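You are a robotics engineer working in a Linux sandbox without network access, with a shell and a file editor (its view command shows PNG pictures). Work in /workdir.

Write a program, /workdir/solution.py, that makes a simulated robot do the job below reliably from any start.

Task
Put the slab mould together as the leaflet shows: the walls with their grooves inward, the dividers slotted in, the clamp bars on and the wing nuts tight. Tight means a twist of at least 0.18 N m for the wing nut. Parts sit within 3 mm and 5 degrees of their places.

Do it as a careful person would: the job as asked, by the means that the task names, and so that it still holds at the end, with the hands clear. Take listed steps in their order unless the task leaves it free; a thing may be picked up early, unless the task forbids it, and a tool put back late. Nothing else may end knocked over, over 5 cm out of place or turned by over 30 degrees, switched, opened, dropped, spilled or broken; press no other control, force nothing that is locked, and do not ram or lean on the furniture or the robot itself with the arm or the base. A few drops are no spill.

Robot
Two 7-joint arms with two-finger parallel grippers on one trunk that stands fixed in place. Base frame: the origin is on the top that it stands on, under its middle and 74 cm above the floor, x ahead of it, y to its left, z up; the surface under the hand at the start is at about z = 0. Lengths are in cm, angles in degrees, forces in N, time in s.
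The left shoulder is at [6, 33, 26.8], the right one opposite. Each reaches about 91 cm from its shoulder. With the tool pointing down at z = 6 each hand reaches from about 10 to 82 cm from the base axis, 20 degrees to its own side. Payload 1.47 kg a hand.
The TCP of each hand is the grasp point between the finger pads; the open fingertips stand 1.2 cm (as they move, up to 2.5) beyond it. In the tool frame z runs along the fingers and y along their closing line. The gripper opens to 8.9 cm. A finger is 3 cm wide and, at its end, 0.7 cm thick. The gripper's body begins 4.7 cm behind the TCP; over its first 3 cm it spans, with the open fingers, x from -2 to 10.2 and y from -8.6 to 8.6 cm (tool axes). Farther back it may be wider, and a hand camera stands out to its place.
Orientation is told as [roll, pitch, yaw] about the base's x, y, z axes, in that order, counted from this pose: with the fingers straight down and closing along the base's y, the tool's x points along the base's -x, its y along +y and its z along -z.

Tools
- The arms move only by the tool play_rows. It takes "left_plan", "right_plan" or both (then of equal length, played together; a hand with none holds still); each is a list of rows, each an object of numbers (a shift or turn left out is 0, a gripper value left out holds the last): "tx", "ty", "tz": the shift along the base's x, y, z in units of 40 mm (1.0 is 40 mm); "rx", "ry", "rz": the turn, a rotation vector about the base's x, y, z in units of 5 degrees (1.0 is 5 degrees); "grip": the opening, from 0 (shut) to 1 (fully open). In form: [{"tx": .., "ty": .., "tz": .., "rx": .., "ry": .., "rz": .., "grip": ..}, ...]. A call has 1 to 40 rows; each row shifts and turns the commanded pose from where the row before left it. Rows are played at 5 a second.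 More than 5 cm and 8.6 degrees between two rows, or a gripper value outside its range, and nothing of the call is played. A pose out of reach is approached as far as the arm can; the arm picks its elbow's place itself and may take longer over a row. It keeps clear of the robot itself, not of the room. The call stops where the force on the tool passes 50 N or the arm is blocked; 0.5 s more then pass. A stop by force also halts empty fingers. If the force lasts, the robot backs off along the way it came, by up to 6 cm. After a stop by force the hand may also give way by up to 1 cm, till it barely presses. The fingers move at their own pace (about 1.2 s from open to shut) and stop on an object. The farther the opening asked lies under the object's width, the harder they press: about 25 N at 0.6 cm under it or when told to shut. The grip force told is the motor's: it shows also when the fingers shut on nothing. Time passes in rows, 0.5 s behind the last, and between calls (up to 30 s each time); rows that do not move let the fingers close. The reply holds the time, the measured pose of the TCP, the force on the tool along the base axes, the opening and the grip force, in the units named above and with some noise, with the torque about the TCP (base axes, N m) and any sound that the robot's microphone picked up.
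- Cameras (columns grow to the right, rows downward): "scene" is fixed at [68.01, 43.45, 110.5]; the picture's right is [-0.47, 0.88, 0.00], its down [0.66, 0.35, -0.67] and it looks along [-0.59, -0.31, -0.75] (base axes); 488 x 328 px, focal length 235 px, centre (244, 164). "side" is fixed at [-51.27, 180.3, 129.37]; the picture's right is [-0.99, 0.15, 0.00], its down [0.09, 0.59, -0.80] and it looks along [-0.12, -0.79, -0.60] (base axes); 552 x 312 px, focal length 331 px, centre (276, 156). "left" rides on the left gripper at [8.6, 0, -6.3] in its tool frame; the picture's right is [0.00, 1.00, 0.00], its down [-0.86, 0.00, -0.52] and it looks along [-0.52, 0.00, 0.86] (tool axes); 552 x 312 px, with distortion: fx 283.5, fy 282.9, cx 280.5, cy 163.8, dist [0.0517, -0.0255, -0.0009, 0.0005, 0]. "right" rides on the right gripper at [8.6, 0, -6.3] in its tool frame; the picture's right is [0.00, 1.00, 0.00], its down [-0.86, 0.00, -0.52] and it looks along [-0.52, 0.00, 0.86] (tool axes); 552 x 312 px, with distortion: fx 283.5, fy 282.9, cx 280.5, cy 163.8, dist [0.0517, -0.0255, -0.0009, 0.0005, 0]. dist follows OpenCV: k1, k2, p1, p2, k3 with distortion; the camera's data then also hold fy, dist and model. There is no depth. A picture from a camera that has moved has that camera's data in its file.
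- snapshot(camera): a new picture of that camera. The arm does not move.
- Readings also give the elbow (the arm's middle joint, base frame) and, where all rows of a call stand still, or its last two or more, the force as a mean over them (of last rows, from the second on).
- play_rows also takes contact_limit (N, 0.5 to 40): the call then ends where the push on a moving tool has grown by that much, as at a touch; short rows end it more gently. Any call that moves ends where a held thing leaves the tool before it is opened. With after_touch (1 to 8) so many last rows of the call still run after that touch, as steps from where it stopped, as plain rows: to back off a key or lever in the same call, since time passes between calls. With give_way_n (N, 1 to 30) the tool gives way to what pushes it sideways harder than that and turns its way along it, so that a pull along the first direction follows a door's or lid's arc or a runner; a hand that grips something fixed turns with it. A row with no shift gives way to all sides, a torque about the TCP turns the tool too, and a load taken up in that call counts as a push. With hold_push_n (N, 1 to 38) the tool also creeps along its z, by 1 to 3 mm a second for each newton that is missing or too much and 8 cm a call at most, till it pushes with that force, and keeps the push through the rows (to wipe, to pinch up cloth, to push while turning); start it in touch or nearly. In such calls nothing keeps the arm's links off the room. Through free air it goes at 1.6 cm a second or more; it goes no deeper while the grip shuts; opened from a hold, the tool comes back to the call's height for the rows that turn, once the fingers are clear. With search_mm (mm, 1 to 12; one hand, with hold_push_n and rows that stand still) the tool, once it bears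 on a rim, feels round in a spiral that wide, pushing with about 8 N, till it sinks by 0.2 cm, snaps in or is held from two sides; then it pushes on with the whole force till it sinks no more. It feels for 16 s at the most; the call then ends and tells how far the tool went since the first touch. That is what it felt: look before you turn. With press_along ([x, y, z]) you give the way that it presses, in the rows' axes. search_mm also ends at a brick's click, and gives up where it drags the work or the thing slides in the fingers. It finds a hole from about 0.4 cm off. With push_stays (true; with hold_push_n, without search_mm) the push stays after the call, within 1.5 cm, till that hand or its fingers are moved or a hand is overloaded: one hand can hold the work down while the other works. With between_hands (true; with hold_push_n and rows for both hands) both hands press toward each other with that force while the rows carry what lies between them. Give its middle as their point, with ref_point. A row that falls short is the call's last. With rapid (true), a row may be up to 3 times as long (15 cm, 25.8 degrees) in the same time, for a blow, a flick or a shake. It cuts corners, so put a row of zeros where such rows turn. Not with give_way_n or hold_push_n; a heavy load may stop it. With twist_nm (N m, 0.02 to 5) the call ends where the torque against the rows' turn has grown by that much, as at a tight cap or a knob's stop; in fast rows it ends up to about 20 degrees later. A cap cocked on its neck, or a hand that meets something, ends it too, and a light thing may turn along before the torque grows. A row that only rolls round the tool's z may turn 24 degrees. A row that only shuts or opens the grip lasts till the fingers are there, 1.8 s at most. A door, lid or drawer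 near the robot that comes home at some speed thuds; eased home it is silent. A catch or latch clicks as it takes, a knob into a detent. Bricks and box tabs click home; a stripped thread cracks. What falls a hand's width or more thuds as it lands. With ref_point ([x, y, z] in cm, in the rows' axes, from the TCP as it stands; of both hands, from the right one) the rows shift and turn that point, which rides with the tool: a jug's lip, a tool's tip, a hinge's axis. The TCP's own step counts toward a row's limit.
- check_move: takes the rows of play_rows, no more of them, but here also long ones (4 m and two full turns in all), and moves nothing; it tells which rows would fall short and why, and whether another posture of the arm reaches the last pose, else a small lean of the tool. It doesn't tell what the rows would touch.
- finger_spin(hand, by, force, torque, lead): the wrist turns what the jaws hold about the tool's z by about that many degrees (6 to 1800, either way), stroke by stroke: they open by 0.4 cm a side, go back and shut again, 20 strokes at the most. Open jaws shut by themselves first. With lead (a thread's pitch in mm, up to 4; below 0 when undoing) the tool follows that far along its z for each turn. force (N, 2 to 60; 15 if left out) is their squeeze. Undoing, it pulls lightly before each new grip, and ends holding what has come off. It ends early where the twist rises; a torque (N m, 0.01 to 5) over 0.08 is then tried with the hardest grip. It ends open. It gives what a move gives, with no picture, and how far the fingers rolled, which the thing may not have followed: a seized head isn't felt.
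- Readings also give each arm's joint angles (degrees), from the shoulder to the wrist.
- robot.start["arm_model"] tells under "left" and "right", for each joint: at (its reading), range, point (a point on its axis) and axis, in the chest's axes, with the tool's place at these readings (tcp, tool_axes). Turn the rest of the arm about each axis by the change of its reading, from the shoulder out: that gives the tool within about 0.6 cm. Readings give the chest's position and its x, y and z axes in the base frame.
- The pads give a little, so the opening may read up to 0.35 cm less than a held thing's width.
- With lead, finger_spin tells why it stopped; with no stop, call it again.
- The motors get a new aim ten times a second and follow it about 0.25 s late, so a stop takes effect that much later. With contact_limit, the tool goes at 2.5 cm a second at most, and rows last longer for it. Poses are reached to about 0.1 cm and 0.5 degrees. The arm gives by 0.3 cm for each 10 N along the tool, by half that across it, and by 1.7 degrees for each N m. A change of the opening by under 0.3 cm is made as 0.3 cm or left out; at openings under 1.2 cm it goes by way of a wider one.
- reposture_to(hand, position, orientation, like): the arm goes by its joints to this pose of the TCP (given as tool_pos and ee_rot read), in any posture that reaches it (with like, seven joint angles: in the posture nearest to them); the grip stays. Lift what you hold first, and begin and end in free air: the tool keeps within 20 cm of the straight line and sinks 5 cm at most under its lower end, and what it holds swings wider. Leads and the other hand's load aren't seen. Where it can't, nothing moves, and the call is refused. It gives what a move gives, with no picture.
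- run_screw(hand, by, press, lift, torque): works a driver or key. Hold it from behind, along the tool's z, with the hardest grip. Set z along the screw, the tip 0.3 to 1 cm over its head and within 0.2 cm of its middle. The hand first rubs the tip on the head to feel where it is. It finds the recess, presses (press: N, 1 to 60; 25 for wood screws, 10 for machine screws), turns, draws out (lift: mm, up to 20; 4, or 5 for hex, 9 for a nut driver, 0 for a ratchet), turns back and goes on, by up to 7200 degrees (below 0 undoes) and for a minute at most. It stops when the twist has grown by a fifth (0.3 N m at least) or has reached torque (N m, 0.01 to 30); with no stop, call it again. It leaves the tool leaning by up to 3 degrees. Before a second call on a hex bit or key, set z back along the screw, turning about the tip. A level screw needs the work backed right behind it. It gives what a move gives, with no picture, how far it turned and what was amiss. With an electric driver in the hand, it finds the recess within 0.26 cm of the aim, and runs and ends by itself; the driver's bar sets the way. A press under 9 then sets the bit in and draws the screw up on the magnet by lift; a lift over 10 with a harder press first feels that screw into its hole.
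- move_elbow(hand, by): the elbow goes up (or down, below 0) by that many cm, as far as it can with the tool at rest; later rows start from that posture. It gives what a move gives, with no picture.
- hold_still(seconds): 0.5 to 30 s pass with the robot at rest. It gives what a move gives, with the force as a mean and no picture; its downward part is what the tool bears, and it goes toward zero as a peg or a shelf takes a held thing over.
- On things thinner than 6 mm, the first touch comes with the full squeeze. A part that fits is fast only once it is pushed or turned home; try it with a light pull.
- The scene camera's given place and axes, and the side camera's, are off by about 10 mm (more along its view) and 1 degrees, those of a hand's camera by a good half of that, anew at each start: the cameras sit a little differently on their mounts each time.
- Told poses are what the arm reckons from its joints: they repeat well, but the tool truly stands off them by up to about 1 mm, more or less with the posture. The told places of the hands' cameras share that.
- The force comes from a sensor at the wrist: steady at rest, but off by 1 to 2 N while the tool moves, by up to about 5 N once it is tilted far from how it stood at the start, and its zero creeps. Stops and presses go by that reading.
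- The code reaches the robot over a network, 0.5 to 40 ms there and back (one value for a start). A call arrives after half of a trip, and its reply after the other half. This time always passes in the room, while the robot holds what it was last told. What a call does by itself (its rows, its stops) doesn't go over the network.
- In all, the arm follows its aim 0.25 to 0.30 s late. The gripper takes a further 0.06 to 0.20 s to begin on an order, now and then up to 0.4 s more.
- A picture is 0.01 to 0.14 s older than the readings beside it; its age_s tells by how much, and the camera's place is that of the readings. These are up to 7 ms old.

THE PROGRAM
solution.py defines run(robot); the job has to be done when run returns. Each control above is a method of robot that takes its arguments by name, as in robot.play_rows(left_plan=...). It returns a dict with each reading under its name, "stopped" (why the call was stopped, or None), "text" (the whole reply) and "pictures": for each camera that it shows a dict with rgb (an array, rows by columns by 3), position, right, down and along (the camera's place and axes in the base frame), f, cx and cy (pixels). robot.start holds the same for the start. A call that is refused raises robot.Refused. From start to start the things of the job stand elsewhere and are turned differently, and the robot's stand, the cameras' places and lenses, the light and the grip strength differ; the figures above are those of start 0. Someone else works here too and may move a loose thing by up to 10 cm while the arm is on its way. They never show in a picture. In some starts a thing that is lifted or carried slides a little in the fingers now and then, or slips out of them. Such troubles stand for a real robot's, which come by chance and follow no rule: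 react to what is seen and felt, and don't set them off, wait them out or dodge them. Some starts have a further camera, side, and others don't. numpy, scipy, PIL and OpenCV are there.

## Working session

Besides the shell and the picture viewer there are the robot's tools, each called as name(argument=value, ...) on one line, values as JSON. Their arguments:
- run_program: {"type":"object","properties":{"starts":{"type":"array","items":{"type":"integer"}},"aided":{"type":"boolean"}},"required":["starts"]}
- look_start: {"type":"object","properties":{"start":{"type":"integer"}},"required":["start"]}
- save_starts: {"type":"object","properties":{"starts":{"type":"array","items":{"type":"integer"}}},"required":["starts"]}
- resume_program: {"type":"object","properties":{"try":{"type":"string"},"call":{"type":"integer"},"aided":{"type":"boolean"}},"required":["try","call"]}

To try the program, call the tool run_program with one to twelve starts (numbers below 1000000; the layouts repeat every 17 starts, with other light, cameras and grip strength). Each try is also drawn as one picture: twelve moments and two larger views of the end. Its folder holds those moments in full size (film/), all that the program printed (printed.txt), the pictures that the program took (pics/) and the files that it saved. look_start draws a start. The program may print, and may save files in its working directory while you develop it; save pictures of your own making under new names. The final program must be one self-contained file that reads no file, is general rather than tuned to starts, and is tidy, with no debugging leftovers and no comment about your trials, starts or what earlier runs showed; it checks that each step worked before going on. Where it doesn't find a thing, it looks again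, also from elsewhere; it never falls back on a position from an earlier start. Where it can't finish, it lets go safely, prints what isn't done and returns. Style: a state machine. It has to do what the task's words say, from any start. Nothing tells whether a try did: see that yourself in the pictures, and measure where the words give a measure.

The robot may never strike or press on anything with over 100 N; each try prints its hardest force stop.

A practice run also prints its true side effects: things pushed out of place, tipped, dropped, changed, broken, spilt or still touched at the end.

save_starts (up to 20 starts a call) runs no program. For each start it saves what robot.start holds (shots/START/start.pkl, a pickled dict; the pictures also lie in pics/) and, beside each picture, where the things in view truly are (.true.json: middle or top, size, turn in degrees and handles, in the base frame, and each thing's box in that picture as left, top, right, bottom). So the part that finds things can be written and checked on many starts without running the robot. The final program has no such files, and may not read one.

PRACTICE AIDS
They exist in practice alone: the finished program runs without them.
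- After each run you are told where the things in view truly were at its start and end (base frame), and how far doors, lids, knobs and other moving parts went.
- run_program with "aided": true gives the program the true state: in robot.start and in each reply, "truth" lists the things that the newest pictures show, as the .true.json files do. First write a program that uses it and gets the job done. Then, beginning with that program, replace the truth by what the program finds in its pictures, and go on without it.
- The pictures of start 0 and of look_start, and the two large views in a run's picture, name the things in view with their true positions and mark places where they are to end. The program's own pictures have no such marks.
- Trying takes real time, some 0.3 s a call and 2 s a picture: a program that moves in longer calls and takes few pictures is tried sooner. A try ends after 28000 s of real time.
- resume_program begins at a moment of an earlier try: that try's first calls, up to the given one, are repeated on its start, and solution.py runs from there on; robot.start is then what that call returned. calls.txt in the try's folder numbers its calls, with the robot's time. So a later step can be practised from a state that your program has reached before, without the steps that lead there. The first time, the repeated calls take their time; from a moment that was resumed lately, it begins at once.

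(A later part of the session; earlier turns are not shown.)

```bash
cd /workdir; cat > show_truth.py <<'E'
import json,glob,sys,pickle
for s in range(17):
    things={}
    for f in sorted(glob.glob(f'shots/{s}/pics/*.true.json')):
        for t in json.load(open(f))['things']:
            things[(t['name'],tuple(t['centre']))]=t
    d=pickle.load(open(f'shots/{s}/start.pkl','rb'))
    print('== start',s,list(d['pictures']),d['left_tool_pos'],d['right_tool_pos'],d['chest position'],d['chest axes'][0], d['pictures']['scene']['position'])
    for k,t in sorted(things.items()):
        print('   ',t['name'],t['centre'],t['size'],t['yaw'],t['tilt'],t['foot_top_z'],{a:b for a,b in t.items() if a not in('name','centre','size','yaw','tilt','foot_top_z','box')} or '')
E
python3 show_truth.py
```

```text
== start 0 ['scene', 'right', 'left', 'side'] [36.74, 13.51, 33.94] [41.23, -21.09, 29.86] [0.01, 0.0, 26.81] [1.0, 0.0004, 0.0] [ 68.01  43.45 110.5 ]
    clamp bar [32.9, -37.6, 1.4] [24.4, 2.2, 1.2] -180.0 0 [0.8, 2.0] 
    clamp bar [32.9, -32.4, 1.4] [24.4, 2.2, 1.2] -180.0 0 [0.8, 2.0] 
    leaflet [58.6, -2.1, 13.3] [42.0, 19.3, 26.5] -90.0 0 [0.0, 26.5] 
    long wall [35.9, 15.0, 3.3] [21.6, 1.2, 5.0] -180.0 0 [0.8, 5.8] 
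    long wall [35.9, 20.0, 3.3] [21.6, 1.2, 5.0] -180.0 0 [0.8, 5.8] 
    one-slot divider [35.9, -27.6, 3.0] [17.1, 0.4, 4.4] -180.0 0 [0.8, 5.2] 
    one-slot divider [35.9, -23.9, 3.0] [17.1, 0.4, 4.4] -180.0 0 [0.8, 5.2] 
    parts holder [32.9, -29.2, 1.0] [21.5, 28.0, 2.0] -90.0 0 [0.0, 2.0] 
    parts holder [32.9, 22.5, 1.0] [20.0, 28.0, 2.0] -90.0 0 [0.0, 2.0] 
    short wall [35.9, 25.0, 3.3] [17.1, 1.2, 5.0] -180.0 0 [0.8, 5.8] 
    short wall [35.9, 30.0, 3.3] [17.1, 1.2, 5.0] -180.0 0 [0.8, 5.8] 
    slab mould base [28.8, -4.2, 4.7] [24.4, 24.8, 9.4] 179.0 0 [0.0, 9.4] 
    two-slot divider [35.9, -20.2, 3.0] [17.5, 0.4, 4.4] -180.0 0 [0.8, 5.2] 
    wing nut [36.7, 36.7, 0.6] [3.5, 1.7, 2.1] 69.0 115 [-0.6, 1.8] 
    wing nut [44.7, 7.8, 0.6] [3.5, 1.7, 2.1] -144.0 115 [-0.6, 1.8] 
    wing nut [45.4, 34.6, 0.6] [3.5, 1.7, 2.1] 52.0 115 [-0.6, 1.8] 
== start 1 ['scene', 'right', 'left', 'side'] [46.14, -3.36, 27.23] [35.11, -50.72, 35.24] [-0.0, 0.02, 26.81] [1.0, 0.0, 0.0] [  57.99 -222.    120.65]
    clamp bar [76.6, -62.6, 1.4] [24.4, 2.2, 1.2] -135.0 0 [0.8, 2.0] 
    clamp bar [80.3, -66.2, 1.4] [24.4, 2.2, 1.2] -135.0 0 [0.8, 2.0] 
    leaflet [78.0, -15.5, 13.3] [42.0, 19.3, 26.5] -46.0 0 [0.0, 26.5] 
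    long wall [46.6, -17.0, 3.3] [21.6, 1.2, 5.0] -135.0 0 [0.8, 5.8] 
    long wall [50.1, -20.6, 3.3] [21.6, 1.2, 5.0] -135.0 0 [0.8, 5.8] 
    one-slot divider [72.7, -54.4, 3.0] [17.1, 0.4, 4.4] -135.0 0 [0.8, 5.2] 
    one-slot divider [75.3, -57.0, 3.0] [17.1, 0.4, 4.4] -135.0 0 [0.8, 5.2] 
    parts holder [42.7, -17.4, 1.0] [20.0, 28.0, 2.0] -45.0 0 [0.0, 2.0] 
    short wall [39.5, -10.0, 3.3] [17.1, 1.2, 5.0] -135.0 0 [0.8, 5.8] 
    short wall [43.1, -13.5, 3.3] [17.1, 1.2, 5.0] -135.0 0 [0.8, 5.8] 
    slab mould base [60.2, -35.3, 4.7] [24.4, 24.8, 9.4] -42.0 0 [0.0, 9.4] 
    two-slot divider [70.0, -51.8, 3.0] [17.5, 0.4, 4.4] -135.0 0 [0.8, 5.2] 
    wing nut [27.1, -38.5, 0.6] [3.5, 1.7, 2.1] 160.0 115 [-0.6, 1.8] 
    wing nut [42.5, 2.5, 0.6] [3.5, 1.7, 2.1] -164.0 115 [-0.6, 1.8] 
    wing nut [42.8, -50.1, 0.6] [3.5, 1.7, 2.1] 129.0 102 [-0.7, 2.0] 
== start 2 ['scene', 'right', 'left', 'side'] [41.75, 19.92, 29.27] [43.36, -16.16, 26.76] [0.0, 0.0, 26.8] [1.0, 0.0004, 0.0] [-102.41  131.65  133.6 ]
    clamp bar [31.7, -32.9, 1.4] [24.4, 2.2, 1.2] -177.0 0 [0.8, 2.0] 
    clamp bar [31.9, -38.1, 1.4] [24.4, 2.2, 1.2] -177.0 0 [0.8, 2.0] 
    green cake slice [33.1, -48.6, 3.1] [5.2, 6.0, 5.4] 90.0 0 [0.4, 5.9] 
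    leaflet [58.8, -5.3, 13.3] [42.0, 19.3, 26.5] -89.0 0 [0.0, 26.5] 
    long wall [35.9, 15.0, 3.3] [21.6, 1.2, 5.0] -180.0 0 [0.8, 5.8] 
    long wall [35.9, 20.0, 3.3] [21.6, 1.2, 5.0] -180.0 0 [0.8, 5.8] 
    one-slot divider [34.3, -24.2, 3.0] [17.1, 0.4, 4.4] -177.0 0 [0.8, 5.2] 
    one-slot divider [34.5, -27.9, 3.0] [17.1, 0.4, 4.4] -177.0 0 [0.8, 5.2] 
    parts holder [31.6, -29.6, 1.0] [21.5, 28.0, 2.0] -87.0 0 [0.0, 2.0] 
    parts holder [32.9, 22.5, 1.0] [20.0, 28.0, 2.0] -90.0 0 [0.0, 2.0] 
    short wall [35.9, 25.0, 3.3] [17.1, 1.2, 5.0] -180.0 0 [0.8, 5.8] 
    short wall [35.9, 30.0, 3.3] [17.1, 1.2, 5.0] -180.0 0 [0.8, 5.8] 
    slab mould base [29.5, -2.3, 4.7] [24.4, 24.8, 9.4] -85.0 0 [0.0, 9.4] 
    soap blackberry [42.4, -46.0, 1.4] [2.1, 2.1, 2.1] -90.0 0 [0.4, 2.5] 
    two-slot divider [34.2, -20.5, 3.0] [17.5, 0.4, 4.4] -177.0 0 [0.8, 5.2] 
    wing nut [43.5, 36.3, 0.6] [3.5, 1.7, 2.1] 83.0 115 [-0.6, 1.8] 
== start 3 ['scene', 'right', 'left', 'side'] [44.92, 11.21, 28.52] [39.07, -24.78, 33.32] [-0.01, -0.0, 26.81] [1.0, 0.0004, 0.0] [ 19.75 117.76 122.46]
    clamp bar [30.6, -38.4, 1.4] [24.4, 2.2, 1.2] 11.0 0 [0.8, 2.0] 
    clamp bar [32.9, -32.4, 1.4] [24.4, 2.2, 1.2] -180.0 0 [0.8, 2.0] 
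    green cake slice [33.1, -48.6, 3.1] [5.2, 6.0, 5.4] 90.0 0 [0.4, 5.9] 
    leaflet [59.4, -3.0, 13.3] [42.0, 19.3, 26.5] -90.0 0 [0.0, 26.5] 
    long wall [35.9, 15.0, 3.3] [21.6, 1.2, 5.0] -180.0 0 [0.8, 5.8] 
    long wall [35.9, 20.0, 3.3] [21.6, 1.2, 5.0] -180.0 0 [0.8, 5.8] 
    one-slot divider [35.9, -27.6, 3.0] [17.1, 0.4, 4.4] -180.0 0 [0.8, 5.2] 
    one-slot divider [35.9, -23.9, 3.0] [17.1, 0.4, 4.4] -180.0 0 [0.8, 5.2] 
    parts holder [32.9, -29.2, 1.0] [21.5, 28.0, 2.0] -90.0 0 [0.0, 2.0] 
    parts holder [32.9, 22.5, 1.0] [20.0, 28.0, 2.0] -90.0 0 [0.0, 2.0] 
    short wall [35.9, 25.0, 3.3] [17.1, 1.2, 5.0] -180.0 0 [0.8, 5.8] 
    short wall [35.9, 30.0, 3.3] [17.1, 1.2, 5.0] -180.0 0 [0.8, 5.8] 
    slab mould base [34.5, -3.4, 4.7] [24.4, 24.8, 9.4] -86.0 0 [0.0, 9.4] 
    soap blackberry [42.4, -46.0, 1.4] [2.1, 2.1, 2.1] -90.0 0 [0.4, 2.5] 
    two-slot divider [35.9, -20.2, 3.0] [17.5, 0.4, 4.4] -180.0 0 [0.8, 5.2] 
    wing nut [55.4, 30.9, 0.6] [3.5, 1.7, 2.1] 36.0 115 [-0.6, 1.8] 
== start 4 ['scene', 'right', 'left', 'side'] [45.88, 5.77, 26.05] [39.02, -45.1, 32.65] [0.01, -0.01, 26.8] [1.0, 0.0, 0.0] [ 44.42  11.52 142.02]
    clamp bar [27.9, -47.6, 1.4] [24.4, 2.2, 1.2] -180.0 0 [0.8, 2.0] 
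    clamp bar [27.9, -42.4, 1.4] [24.4, 2.2, 1.2] -180.0 0 [0.8, 2.0] 
    green cake slice [28.1, -58.6, 3.1] [5.2, 6.0, 5.4] 90.0 0 [0.4, 5.9] 
    leaflet [54.4, -13.0, 13.3] [42.0, 19.3, 26.5] -90.0 0 [0.0, 26.5] 
    long wall [31.4, 6.1, 3.3] [21.6, 1.2, 5.0] 178.0 0 [0.8, 5.8] 
    long wall [31.6, 11.1, 3.3] [21.6, 1.2, 5.0] 178.0 0 [0.8, 5.8] 
    one-slot divider [30.9, -37.6, 3.0] [17.1, 0.4, 4.4] 180.0 0 [0.8, 5.2] 
    one-slot divider [30.9, -33.9, 3.0] [17.1, 0.4, 4.4] 180.0 0 [0.8, 5.2] 
    parts holder [27.9, -39.2, 1.0] [21.5, 28.0, 2.0] -90.0 0 [0.0, 2.0] 
    parts holder [28.7, 13.7, 1.0] [20.0, 28.0, 2.0] -92.0 0 [0.0, 2.0] 
    short wall [31.7, 16.1, 3.3] [17.1, 1.2, 5.0] 178.0 0 [0.8, 5.8] 
    short wall [31.9, 21.1, 3.3] [17.1, 1.2, 5.0] 178.0 0 [0.8, 5.8] 
    slab mould base [30.4, -13.5, 4.7] [24.4, 24.8, 9.4] -90.0 0 [0.0, 9.4] 
    soap blackberry [37.4, -61.0, 1.4] [2.1, 2.1, 2.1] -90.0 0 [0.4, 2.5] 
    soap blackberry [37.4, -56.0, 1.4] [2.1, 2.1, 2.1] -90.0 0 [0.4, 2.5] 
    two-slot divider [30.9, -30.2, 3.0] [17.5, 0.4, 4.4] 180.0 0 [0.8, 5.2] 
== start 5 ['scene', 'right', 'left', 'side'] [38.9, 4.75, 28.04] [46.66, -39.9, 31.86] [0.01, 0.0, 26.81] [1.0, 0.0, 0.0] [ -46.94 -138.49  130.97]
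    clamp bar [37.2, -48.4, 1.4] [24.4, 2.2, 1.2] -174.0 0 [0.8, 2.0] 
    clamp bar [41.3, -42.2, 1.4] [24.4, 2.2, 1.2] -6.0 0 [0.8, 2.0] 
    green cake slice [33.1, -58.6, 3.1] [5.2, 6.0, 5.4] 90.0 0 [0.4, 5.9] 
    leaflet [58.6, -9.7, 13.3] [42.0, 19.3, 26.5] -87.0 0 [0.0, 26.5] 
    long wall [34.8, 3.3, 3.3] [21.6, 1.2, 5.0] 179.0 0 [0.8, 5.8] 
    long wall [34.9, 8.3, 3.3] [21.6, 1.2, 5.0] 179.0 0 [0.8, 5.8] 
    one-slot divider [35.1, -37.7, 3.0] [17.1, 0.4, 4.4] 180.0 0 [0.8, 5.2] 
    one-slot divider [35.1, -34.0, 3.0] [17.1, 0.4, 4.4] 180.0 0 [0.8, 5.2] 
    parts holder [32.0, 10.9, 1.0] [20.0, 28.0, 2.0] -91.0 0 [0.0, 2.0] 
    parts holder [32.1, -39.3, 1.0] [21.5, 28.0, 2.0] -90.0 0 [0.0, 2.0] 
    short wall [35.0, 13.3, 3.3] [17.1, 1.2, 5.0] 179.0 0 [0.8, 5.8] 
    short wall [35.1, 18.3, 3.3] [17.1, 1.2, 5.0] 179.0 0 [0.8, 5.8] 
    slab mould base [31.6, -14.0, 4.7] [24.4, 24.8, 9.4] -89.0 0 [0.0, 9.4] 
    soap blackberry [42.4, -56.0, 1.4] [2.1, 2.1, 2.1] -90.0 0 [0.4, 2.5] 
    two-slot divider [35.1, -30.3, 3.0] [17.5, 0.4, 4.4] 180.0 0 [0.8, 5.2] 
    wing nut [39.1, 25.6, 0.6] [3.5, 1.7, 2.1] -40.0 102 [-0.7, 2.0] 
== start 6 ['scene', 'right', 'left', 'side'] [38.14, 8.81, 33.46] [40.8, -21.8, 28.77] [-0.02, 0.01, 26.81] [1.0, 0.0004, 0.0] [ 23.15 119.2  106.93]
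    clamp bar [32.8, -38.8, 1.4] [24.4, 2.2, 1.2] -180.0 0 [0.8, 2.0] 
    clamp bar [32.8, -33.6, 1.4] [24.4, 2.2, 1.2] -180.0 0 [0.8, 2.0] 
    green cake slice [33.1, -48.6, 3.1] [5.2, 6.0, 5.4] 90.0 0 [0.4, 5.9] 
    leaflet [59.5, -3.0, 13.3] [42.0, 19.3, 26.5] -89.0 0 [0.0, 26.5] 
    long wall [35.9, 15.0, 3.3] [21.6, 1.2, 5.0] -180.0 0 [0.8, 5.8] 
    long wall [35.9, 20.0, 3.3] [21.6, 1.2, 5.0] -180.0 0 [0.8, 5.8] 
    one-slot divider [35.8, -28.7, 3.0] [17.1, 0.4, 4.4] -180.0 0 [0.8, 5.2] 
    one-slot divider [35.8, -25.0, 3.0] [17.1, 0.4, 4.4] -180.0 0 [0.8, 5.2] 
    parts holder [32.8, -30.3, 1.0] [21.5, 28.0, 2.0] -90.0 0 [0.0, 2.0] 
    parts holder [32.9, 22.5, 1.0] [20.0, 28.0, 2.0] -90.0 0 [0.0, 2.0] 
    short wall [35.9, 25.0, 3.3] [17.1, 1.2, 5.0] -180.0 0 [0.8, 5.8] 
    short wall [35.9, 30.0, 3.3] [17.1, 1.2, 5.0] -180.0 0 [0.8, 5.8] 
    slab mould base [32.9, -3.0, 4.7] [24.4, 24.8, 9.4] -93.0 0 [0.0, 9.4] 
    soap blackberry [42.4, -46.0, 1.4] [2.1, 2.1, 2.1] -90.0 0 [0.4, 2.5] 
    two-slot divider [35.8, -21.3, 3.0] [17.5, 0.4, 4.4] -180.0 0 [0.8, 5.2] 
    wing nut [32.4, 35.3, 0.6] [3.5, 1.7, 2.1] 44.0 115 [-0.6, 1.8] 
== start 7 ['scene', 'right', 'left', 'side'] [38.67, -6.2, 29.18] [35.84, -48.24, 34.65] [0.01, -0.0, 26.81] [1.0, 0.0, 0.0] [-143.81 -154.5   118.01]
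    clamp bar [31.8, -63.2, 1.4] [24.4, 2.2, 1.2] 179.0 0 [0.8, 2.0] 
    clamp bar [38.4, -70.0, 1.5] [24.4, 2.2, 1.2] 12.0 1 [0.7, 2.4] 
    green cake slice [33.1, -78.6, 3.1] [5.2, 6.0, 5.4] 90.0 0 [0.4, 5.9] 
    leaflet [59.6, -30.5, 13.3] [42.0, 19.3, 26.5] -91.0 0 [0.0, 26.5] 
    long wall [35.9, -15.0, 3.3] [21.6, 1.2, 5.0] 180.0 0 [0.8, 5.8] 
    long wall [35.9, -10.0, 3.3] [21.6, 1.2, 5.0] 180.0 0 [0.8, 5.8] 
    one-slot divider [34.9, -58.4, 3.0] [17.1, 0.4, 4.4] 179.0 0 [0.8, 5.2] 
    one-slot divider [34.9, -54.7, 3.0] [17.1, 0.4, 4.4] 179.0 0 [0.8, 5.2] 
    parts holder [31.8, -60.0, 1.0] [21.5, 28.0, 2.0] -91.0 0 [0.0, 2.0] 
    parts holder [32.9, -7.5, 1.0] [20.0, 28.0, 2.0] -90.0 0 [0.0, 2.0] 
    short wall [35.9, -5.0, 3.3] [17.1, 1.2, 5.0] 180.0 0 [0.8, 5.8] 
    short wall [35.9, 0.0, 3.3] [17.1, 1.2, 5.0] 180.0 0 [0.8, 5.8] 
    slab mould base [30.1, -33.4, 4.7] [24.4, 24.8, 9.4] -90.0 0 [0.0, 9.4] 
    soap blackberry [42.4, -76.0, 1.4] [2.1, 2.1, 2.1] -90.0 0 [0.4, 2.5] 
    two-slot divider [35.0, -51.0, 3.0] [17.5, 0.4, 4.4] 179.0 0 [0.8, 5.2] 
    wing nut [41.4, 3.7, 0.9] [3.5, 1.7, 2.1] -180.0 133 [-0.5, 2.2] 
== start 8 ['scene', 'right', 'left', 'side'] [38.98, 3.77, 33.0] [34.83, -30.45, 34.35] [-0.01, -0.01, 26.8] [1.0, 0.0004, 0.0] [ 64.97   6.76 123.33]
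    clamp bar [33.0, -47.4, 1.4] [24.4, 2.2, 1.2] 178.0 0 [0.8, 2.0] 
    clamp bar [33.2, -42.2, 1.4] [24.4, 2.2, 1.2] 178.0 0 [0.8, 2.0] 
    green cake slice [33.1, -58.6, 3.1] [5.2, 6.0, 5.4] 90.0 0 [0.4, 5.9] 
    leaflet [59.8, -14.7, 13.3] [42.0, 19.3, 26.5] -91.0 0 [0.0, 26.5] 
    long wall [35.2, 9.0, 3.3] [21.6, 1.2, 5.0] -176.0 0 [0.8, 5.8] 
    long wall [35.5, 4.0, 3.3] [21.6, 1.2, 5.0] -176.0 0 [0.8, 5.8] 
    one-slot divider [36.4, -37.5, 3.0] [17.1, 0.4, 4.4] 178.0 0 [0.8, 5.2] 
    one-slot divider [36.5, -33.8, 3.0] [17.1, 0.4, 4.4] 178.0 0 [0.8, 5.2] 
    parts holder [32.0, 11.3, 1.0] [20.0, 28.0, 2.0] -86.0 0 [0.0, 2.0] 
    parts holder [33.3, -39.0, 1.0] [21.5, 28.0, 2.0] -92.0 0 [0.0, 2.0] 
    short wall [34.5, 19.0, 3.3] [17.1, 1.2, 5.0] -176.0 0 [0.8, 5.8] 
    short wall [34.8, 14.0, 3.3] [17.1, 1.2, 5.0] -176.0 0 [0.8, 5.8] 
    slab mould base [29.5, -13.7, 4.7] [24.4, 24.8, 9.4] -89.0 0 [0.0, 9.4] 
    soap blackberry [42.4, -56.0, 1.4] [2.1, 2.1, 2.1] -90.0 0 [0.4, 2.5] 
    two-slot divider [36.7, -30.1, 3.0] [17.5, 0.4, 4.4] 178.0 0 [0.8, 5.2] 
    wing nut [31.6, 27.3, 0.6] [3.5, 1.7, 2.1] -30.0 115 [-0.6, 1.8] 
== start 9 ['scene', 'right', 'left', 'side'] [51.15, 0.79, 30.91] [44.95, -43.61, 31.33] [0.0, -0.0, 26.8] [1.0, 0.0004, 0.0] [-132.77 -137.68  114.33]
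    clamp bar [29.1, -47.8, 1.4] [24.4, 2.2, 1.2] -180.0 0 [0.8, 2.0] 
    clamp bar [29.1, -42.6, 1.4] [24.4, 2.2, 1.2] -180.0 0 [0.8, 2.0] 
    green cake slice [33.1, -58.6, 3.1] [5.2, 6.0, 5.4] 90.0 0 [0.4, 5.9] 
    leaflet [58.9, -25.8, 13.3] [42.0, 19.3, 26.5] -90.0 0 [0.0, 26.5] 
    long wall [35.9, 5.0, 3.3] [21.6, 1.2, 5.0] -180.0 0 [0.8, 5.8] 
    long wall [35.9, 10.0, 3.3] [21.6, 1.2, 5.0] -180.0 0 [0.8, 5.8] 
    one-slot divider [32.1, -37.8, 3.0] [17.1, 0.4, 4.4] -180.0 0 [0.8, 5.2] 
    one-slot divider [32.1, -34.1, 3.0] [17.1, 0.4, 4.4] -180.0 0 [0.8, 5.2] 
    short wall [35.9, 15.0, 3.3] [17.1, 1.2, 5.0] -180.0 0 [0.8, 5.8] 
    short wall [35.9, 20.0, 3.3] [17.1, 1.2, 5.0] -180.0 0 [0.8, 5.8] 
    slab mould base [34.2, -12.7, 4.7] [24.4, 24.8, 9.4] -180.0 0 [0.0, 9.4] 
    soap blackberry [42.4, -61.0, 1.4] [2.1, 2.1, 2.1] -90.0 0 [0.4, 2.5] 
    soap blackberry [42.4, -56.0, 1.4] [2.1, 2.1, 2.1] -90.0 0 [0.4, 2.5] 
    two-slot divider [32.1, -30.4, 3.0] [17.5, 0.4, 4.4] -180.0 0 [0.8, 5.2] 
    wing nut [7.2, 18.1, 0.6] [3.5, 1.7, 2.1] -17.0 102 [-0.7, 2.0] 
    wing nut [22.9, 24.6, 0.6] [3.5, 1.7, 2.1] 8.0 115 [-0.6, 1.8] 
== start 10 ['scene', 'right', 'left', 'side'] [45.94, 5.63, 26.43] [47.47, -41.83, 31.06] [-0.0, -0.01, 26.79] [1.0, 0.0, 0.0] [-9.78 -2.23 77.15]
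    clamp bar [32.9, -47.6, 1.4] [24.4, 2.2, 1.2] -180.0 0 [0.8, 2.0] 
    clamp bar [32.9, -42.4, 1.4] [24.4, 2.2, 1.2] -180.0 0 [0.8, 2.0] 
    leaflet [59.7, -13.2, 13.3] [42.0, 19.3, 26.5] -88.0 0 [0.0, 26.5] 
    long wall [35.9, 5.0, 3.3] [21.6, 1.2, 5.0] 180.0 0 [0.8, 5.8] 
    long wall [35.9, 10.0, 3.3] [21.6, 1.2, 5.0] 180.0 0 [0.8, 5.8] 
    one-slot divider [35.9, -37.6, 3.0] [17.1, 0.4, 4.4] 180.0 0 [0.8, 5.2] 
    one-slot divider [35.9, -33.9, 3.0] [17.1, 0.4, 4.4] 180.0 0 [0.8, 5.2] 
    parts holder [32.9, 12.5, 1.0] [20.0, 28.0, 2.0] -90.0 0 [0.0, 2.0] 
    short wall [35.9, 15.0, 3.3] [17.1, 1.2, 5.0] 180.0 0 [0.8, 5.8] 
    short wall [35.9, 20.0, 3.3] [17.1, 1.2, 5.0] 180.0 0 [0.8, 5.8] 
    slab mould base [30.4, -12.7, 4.7] [24.4, 24.8, 9.4] -93.0 0 [0.0, 9.4] 
    two-slot divider [35.9, -30.2, 3.0] [17.5, 0.4, 4.4] 180.0 0 [0.8, 5.2] 
    wing nut [9.3, 14.1, 0.6] [3.5, 1.7, 2.1] -151.0 115 [-0.6, 1.8] 
    wing nut [12.4, 20.7, 0.6] [3.5, 1.7, 2.1] -130.0 102 [-0.7, 2.0] 
    wing nut [21.4, 25.6, 0.6] [3.5, 1.7, 2.1] -1.0 115 [-0.6, 1.8] 
    wing nut [29.3, 27.1, 0.6] [3.5, 1.7, 2.1] 95.0 115 [-0.6, 1.8] 
== start 11 ['scene', 'right', 'left', 'side'] [38.9, -4.56, 31.91] [18.56, -71.0, 25.54] [-0.02, -0.01, 26.8] [1.0, 0.0, 0.0] [-176.98 -148.91  150.22]
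    cake parts tray [32.9, -73.5, 0.6] [21.5, 29.0, 1.1] -90.0 0 [0.0, 1.1] 
    clamp bar [31.4, -57.6, 1.4] [24.4, 2.2, 1.2] 180.0 0 [0.8, 2.0] 
    clamp bar [31.4, -52.4, 1.4] [24.4, 2.2, 1.2] 180.0 0 [0.8, 2.0] 
    green cake slice [23.4, -78.4, 3.1] [5.2, 6.0, 5.4] -90.0 0 [0.4, 5.9] 
    green cake slice [33.1, -68.6, 3.1] [5.2, 6.0, 5.4] 90.0 0 [0.4, 5.9] 
    long wall [35.9, -5.0, 3.3] [21.6, 1.2, 5.0] 180.0 0 [0.8, 5.8] 
    long wall [35.9, 0.0, 3.3] [21.6, 1.2, 5.0] 180.0 0 [0.8, 5.8] 
    one-slot divider [34.4, -47.6, 3.0] [17.1, 0.4, 4.4] 180.0 0 [0.8, 5.2] 
    one-slot divider [34.4, -43.9, 3.0] [17.1, 0.4, 4.4] 180.0 0 [0.8, 5.2] 
    parts holder [32.9, 2.5, 1.0] [20.0, 28.0, 2.0] -90.0 0 [0.0, 2.0] 
    pink cake slice [23.4, -68.6, 3.1] [5.2, 6.0, 5.4] 90.0 0 [0.4, 5.9] 
    pink cake slice [33.1, -78.4, 3.1] [5.2, 6.0, 5.4] -90.0 0 [0.4, 5.9] 
    short wall [35.9, 5.0, 3.3] [17.1, 1.2, 5.0] 180.0 0 [0.8, 5.8] 
    short wall [35.9, 10.0, 3.3] [17.1, 1.2, 5.0] 180.0 0 [0.8, 5.8] 
    slab mould base [32.8, -21.9, 4.7] [24.4, 24.8, 9.4] -88.0 0 [0.0, 9.4] 
    two-slot divider [34.4, -40.2, 3.0] [17.5, 0.4, 4.4] 180.0 0 [0.8, 5.2] 
== start 12 ['scene', 'right', 'left', 'side'] [46.27, -0.84, 32.84] [40.12, -43.47, 28.6] [-0.02, 0.0, 26.81] [1.0, 0.0, 0.0] [-9.47 -1.94 77.32]
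    clamp bar [27.1, -49.7, 1.6] [24.4, 2.2, 1.2] -163.0 3 [0.8, 2.4] 
    clamp bar [31.6, -41.8, 1.4] [24.4, 2.2, 1.2] -177.0 0 [0.8, 2.0] 
    long wall [35.9, 5.0, 3.3] [21.6, 1.2, 5.0] 180.0 0 [0.8, 5.8] 
    long wall [35.9, 10.0, 3.3] [21.6, 1.2, 5.0] 180.0 0 [0.8, 5.8] 
    one-slot divider [34.0, -33.1, 3.0] [17.1, 0.4, 4.4] -177.0 0 [0.8, 5.2] 
    one-slot divider [34.3, -36.8, 3.0] [17.1, 0.4, 4.4] -177.0 0 [0.8, 5.2] 
    parts holder [31.4, -38.6, 1.0] [21.5, 28.0, 2.0] -87.0 0 [0.0, 2.0] 
    short wall [35.9, 15.0, 3.3] [17.1, 1.2, 5.0] 180.0 0 [0.8, 5.8] 
    short wall [35.9, 20.0, 3.3] [17.1, 1.2, 5.0] 180.0 0 [0.8, 5.8] 
    slab mould base [30.9, -11.6, 4.7] [24.4, 24.8, 9.4] -89.0 0 [0.0, 9.4] 
    soap blackberry [41.9, -54.8, 1.4] [2.1, 2.1, 2.1] -87.0 0 [0.4, 2.5] 
    two-slot divider [33.8, -29.4, 3.0] [17.5, 0.4, 4.4] -177.0 0 [0.8, 5.2] 
    wing nut [8.7, 8.6, 0.6] [3.5, 1.7, 2.1] 160.0 115 [-0.6, 1.8] 
    wing nut [9.6, 15.4, 0.6] [3.5, 1.7, 2.1] -155.0 102 [-0.7, 2.0] 
    wing nut [10.5, -4.3, 0.6] [3.5, 1.7, 2.1] 92.0 115 [-0.6, 1.8] 
    wing nut [24.2, 27.2, 0.6] [3.5, 1.7, 2.1] -147.0 115 [-0.6, 1.8] 
== start 13 ['scene', 'right', 'left', 'side'] [6.77, 73.06, 29.41] [38.88, 4.69, 28.79] [0.01, -0.02, 26.79] [1.0, 0.0004, 0.0] [ 33.04  85.27 145.52]
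    clamp bar [26.5, -10.7, 1.6] [24.4, 2.2, 1.2] -167.0 3 [0.8, 2.4] 
    clamp bar [32.9, -2.4, 1.4] [24.4, 2.2, 1.2] -180.0 0 [0.8, 2.0] 
    long wall [35.9, 45.0, 3.3] [21.6, 1.2, 5.0] -180.0 0 [0.8, 5.8] 
    long wall [35.9, 50.0, 3.3] [21.6, 1.2, 5.0] -180.0 0 [0.8, 5.8] 
    one-slot divider [35.9, 2.4, 3.0] [17.1, 0.4, 4.4] -180.0 0 [0.8, 5.2] 
    one-slot divider [35.9, 6.1, 3.0] [17.1, 0.4, 4.4] -180.0 0 [0.8, 5.2] 
    parts holder [32.9, 0.8, 1.0] [21.5, 28.0, 2.0] -90.0 0 [0.0, 2.0] 
    short wall [35.9, 55.0, 3.3] [17.1, 1.2, 5.0] -180.0 0 [0.8, 5.8] 
    short wall [35.9, 60.0, 3.3] [17.1, 1.2, 5.0] -180.0 0 [0.8, 5.8] 
    slab mould base [30.0, 27.9, 4.7] [24.4, 24.8, 9.4] -91.0 0 [0.0, 9.4] 
    soap blackberry [42.4, -16.0, 1.4] [2.1, 2.1, 2.1] -90.0 0 [0.4, 2.5] 
    two-slot divider [35.9, 9.8, 3.0] [17.5, 0.4, 4.4] -180.0 0 [0.8, 5.2] 
    wing nut [2.6, 45.0, 0.6] [3.5, 1.7, 2.1] -163.0 115 [-0.6, 1.8] 
    wing nut [19.2, 66.6, 0.6] [3.5, 1.7, 2.1] 4.0 102 [-0.7, 2.0] 
    wing nut [20.7, 44.2, 1.4] [3.5, 1.7, 2.1] 32.0 103 [0.4, 2.5] 
    wing nut [22.9, 60.9, 1.4] [3.5, 1.7, 2.1] -6.0 103 [0.4, 2.5] 
== start 14 ['scene', 'right', 'left', 'side'] [43.86, 42.98, 32.89] [38.88, -4.63, 29.6] [-0.0, 0.0, 26.8] [1.0, 0.0, 0.0] [-113.97  145.72  125.69]
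    clamp bar [31.3, -21.9, 1.4] [24.4, 2.2, 1.2] 178.0 0 [0.8, 2.0] 
    clamp bar [32.7, -27.3, 1.4] [24.4, 2.2, 1.2] -174.0 0 [0.8, 2.0] 
    green cake slice [33.1, -38.6, 3.1] [5.2, 6.0, 5.4] 90.0 0 [0.4, 5.9] 
    leaflet [59.4, 7.0, 13.3] [42.0, 19.3, 26.5] -90.0 0 [0.0, 26.5] 
    long wall [36.6, 25.9, 3.3] [21.6, 1.2, 5.0] -179.0 0 [0.8, 5.8] 
    long wall [36.6, 30.9, 3.3] [21.6, 1.2, 5.0] -179.0 0 [0.8, 5.8] 
    one-slot divider [34.5, -17.2, 3.0] [17.1, 0.4, 4.4] 178.0 0 [0.8, 5.2] 
    one-slot divider [34.6, -13.5, 3.0] [17.1, 0.4, 4.4] 178.0 0 [0.8, 5.2] 
    parts holder [31.4, -18.7, 1.0] [21.5, 28.0, 2.0] -92.0 0 [0.0, 2.0] 
    parts holder [33.6, 33.4, 1.0] [20.0, 28.0, 2.0] -89.0 0 [0.0, 2.0] 
    short wall [36.5, 40.9, 3.3] [17.1, 1.2, 5.0] -179.0 0 [0.8, 5.8] 
    short wall [36.6, 35.9, 3.3] [17.1, 1.2, 5.0] -179.0 0 [0.8, 5.8] 
    slab mould base [32.1, 7.3, 4.7] [24.4, 24.8, 9.4] -86.0 0 [0.0, 9.4] 
    soap blackberry [42.4, -36.0, 1.4] [2.1, 2.1, 2.1] -90.0 0 [0.4, 2.5] 
    two-slot divider [34.8, -9.8, 3.0] [17.5, 0.4, 4.4] 178.0 0 [0.8, 5.2] 
    wing nut [38.6, 48.6, 0.6] [3.5, 1.7, 2.1] 177.0 115 [-0.6, 1.8] 
== start 15 ['scene', 'right', 'left', 'side'] [45.44, 8.87, 25.24] [38.9, -25.06, 35.1] [-0.0, -0.0, 26.81] [1.0, 0.0004, 0.0] [ 15.74 125.42 106.73]
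    clamp bar [30.6, -33.1, 1.4] [24.4, 2.2, 1.2] -178.0 0 [0.8, 2.0] 
    clamp bar [30.8, -38.3, 1.4] [24.4, 2.2, 1.2] -178.0 0 [0.8, 2.0] 
    green cake slice [33.1, -48.6, 3.1] [5.2, 6.0, 5.4] 90.0 0 [0.4, 5.9] 
    leaflet [59.6, -2.4, 13.3] [42.0, 19.3, 26.5] -90.0 0 [0.0, 26.5] 
    long wall [34.4, 19.3, 3.3] [21.6, 1.2, 5.0] -179.0 0 [0.8, 5.8] 
    long wall [34.5, 14.3, 3.3] [21.6, 1.2, 5.0] -179.0 0 [0.8, 5.8] 
    one-slot divider [33.3, -24.4, 3.0] [17.1, 0.4, 4.4] -178.0 0 [0.8, 5.2] 
    one-slot divider [33.5, -28.1, 3.0] [17.1, 0.4, 4.4] -178.0 0 [0.8, 5.2] 
    parts holder [30.5, -29.8, 1.0] [21.5, 28.0, 2.0] -88.0 0 [0.0, 2.0] 
    parts holder [31.4, 21.8, 1.0] [20.0, 28.0, 2.0] -89.0 0 [0.0, 2.0] 
    short wall [34.2, 29.3, 3.3] [17.1, 1.2, 5.0] -179.0 0 [0.8, 5.8] 
    short wall [34.3, 24.3, 3.3] [17.1, 1.2, 5.0] -179.0 0 [0.8, 5.8] 
    slab mould base [31.3, -3.3, 4.7] [24.4, 24.8, 9.4] -87.0 0 [0.0, 9.4] 
    soap blackberry [42.4, -46.0, 1.4] [2.1, 2.1, 2.1] -90.0 0 [0.4, 2.5] 
    two-slot divider [33.2, -20.7, 3.0] [17.5, 0.4, 4.4] -178.0 0 [0.8, 5.2] 
    wing nut [43.0, 38.9, 0.6] [3.5, 1.7, 2.1] -49.0 115 [-0.6, 1.8] 
== start 16 ['scene', 'right', 'left', 'side'] [38.65, -6.14, 29.16] [18.62, -70.98, 25.86] [-0.02, 0.0, 26.79] [1.0, 0.0, 0.0] [-161.34 -147.57  111.95]
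    cake parts tray [32.9, -83.5, 0.6] [21.5, 29.0, 1.1] -90.0 0 [0.0, 1.1] 
    clamp bar [33.9, -62.4, 1.4] [24.4, 2.2, 1.2] -180.0 0 [0.8, 2.0] 
    clamp bar [43.4, -69.7, 1.4] [24.4, 2.2, 1.2] 178.0 0 [0.8, 2.0] 
    green cake slice [23.4, -88.4, 3.1] [5.2, 6.0, 5.4] -90.0 0 [0.4, 5.9] 
    green cake slice [33.1, -78.6, 3.1] [5.2, 6.0, 5.4] 90.0 0 [0.4, 5.9] 
    long wall [35.9, -15.0, 3.3] [21.6, 1.2, 5.0] 180.0 0 [0.8, 5.8] 
    long wall [35.9, -10.0, 3.3] [21.6, 1.2, 5.0] 180.0 0 [0.8, 5.8] 
    one-slot divider [36.9, -57.5, 3.0] [17.1, 0.4, 4.4] -180.0 0 [0.8, 5.2] 
    one-slot divider [36.9, -53.8, 3.0] [17.1, 0.4, 4.4] -180.0 0 [0.8, 5.2] 
    parts holder [32.9, -7.5, 1.0] [20.0, 28.0, 2.0] -90.0 0 [0.0, 2.0] 
    parts holder [33.9, -59.1, 1.0] [21.5, 28.0, 2.0] -90.0 0 [0.0, 2.0] 
    pink cake slice [23.4, -78.6, 3.1] [5.2, 6.0, 5.4] 90.0 0 [0.4, 5.9] 
    short wall [35.9, -5.0, 3.3] [17.1, 1.2, 5.0] 180.0 0 [0.8, 5.8] 
    short wall [35.9, 0.0, 3.3] [17.1, 1.2, 5.0] 180.0 0 [0.8, 5.8] 
    slab mould base [33.4, -32.2, 4.7] [24.4, 24.8, 9.4] -92.0 0 [0.0, 9.4] 
    two-slot divider [36.9, -50.1, 3.0] [17.5, 0.4, 4.4] -180.0 0 [0.8, 5.2] 
```

```bash
cd /workdir; mkdir -p tmp; cat > montage.py <<'E'
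import sys,cv2,numpy as np
def montage(files,out,cols=2,scale=1.0,label=True):
    ims=[]
    for f in files:
        im=cv2.imread(f) if isinstance(f,str) else f
        if scale!=1: im=cv2.resize(im,None,fx=scale,fy=scale,interpolation=cv2.INTER_CUBIC)
        if label and isinstance(f,str): cv2.putText(im,f[-28:],(3,12),cv2.FONT_HERSHEY_SIMPLEX,0.4,(0,255,255),1)
        ims.append(im)
    h=max(i.shape[0] for i in ims);w=max(i.shape[1] for i in ims)
    rows=(len(ims)+cols-1)//cols
    M=np.zeros((rows*h,cols*w,3),np.uint8)
    for k,i in enumerate(ims):
        M[k//cols*h:k//cols*h+i.shape[0],k%cols*w:k%cols*w+i.shape[1]]=i
    cv2.imwrite(out,M)
if __name__=='__main__':
    montage(sys.argv[4:],sys.argv[1],int(sys.argv[2]),float(sys.argv[3]))
E
python3 montage.py tmp/m.png 4 1 shots/{0,1,2,3,4,5,6,7,8,9,10,11,12,13,14,15}/pics/000_scene.png; python3 montage.py tmp/m2.png 2 1.7 shots/{0,1}/pics/000_{left,right}.png
```

```text
(no output)
```

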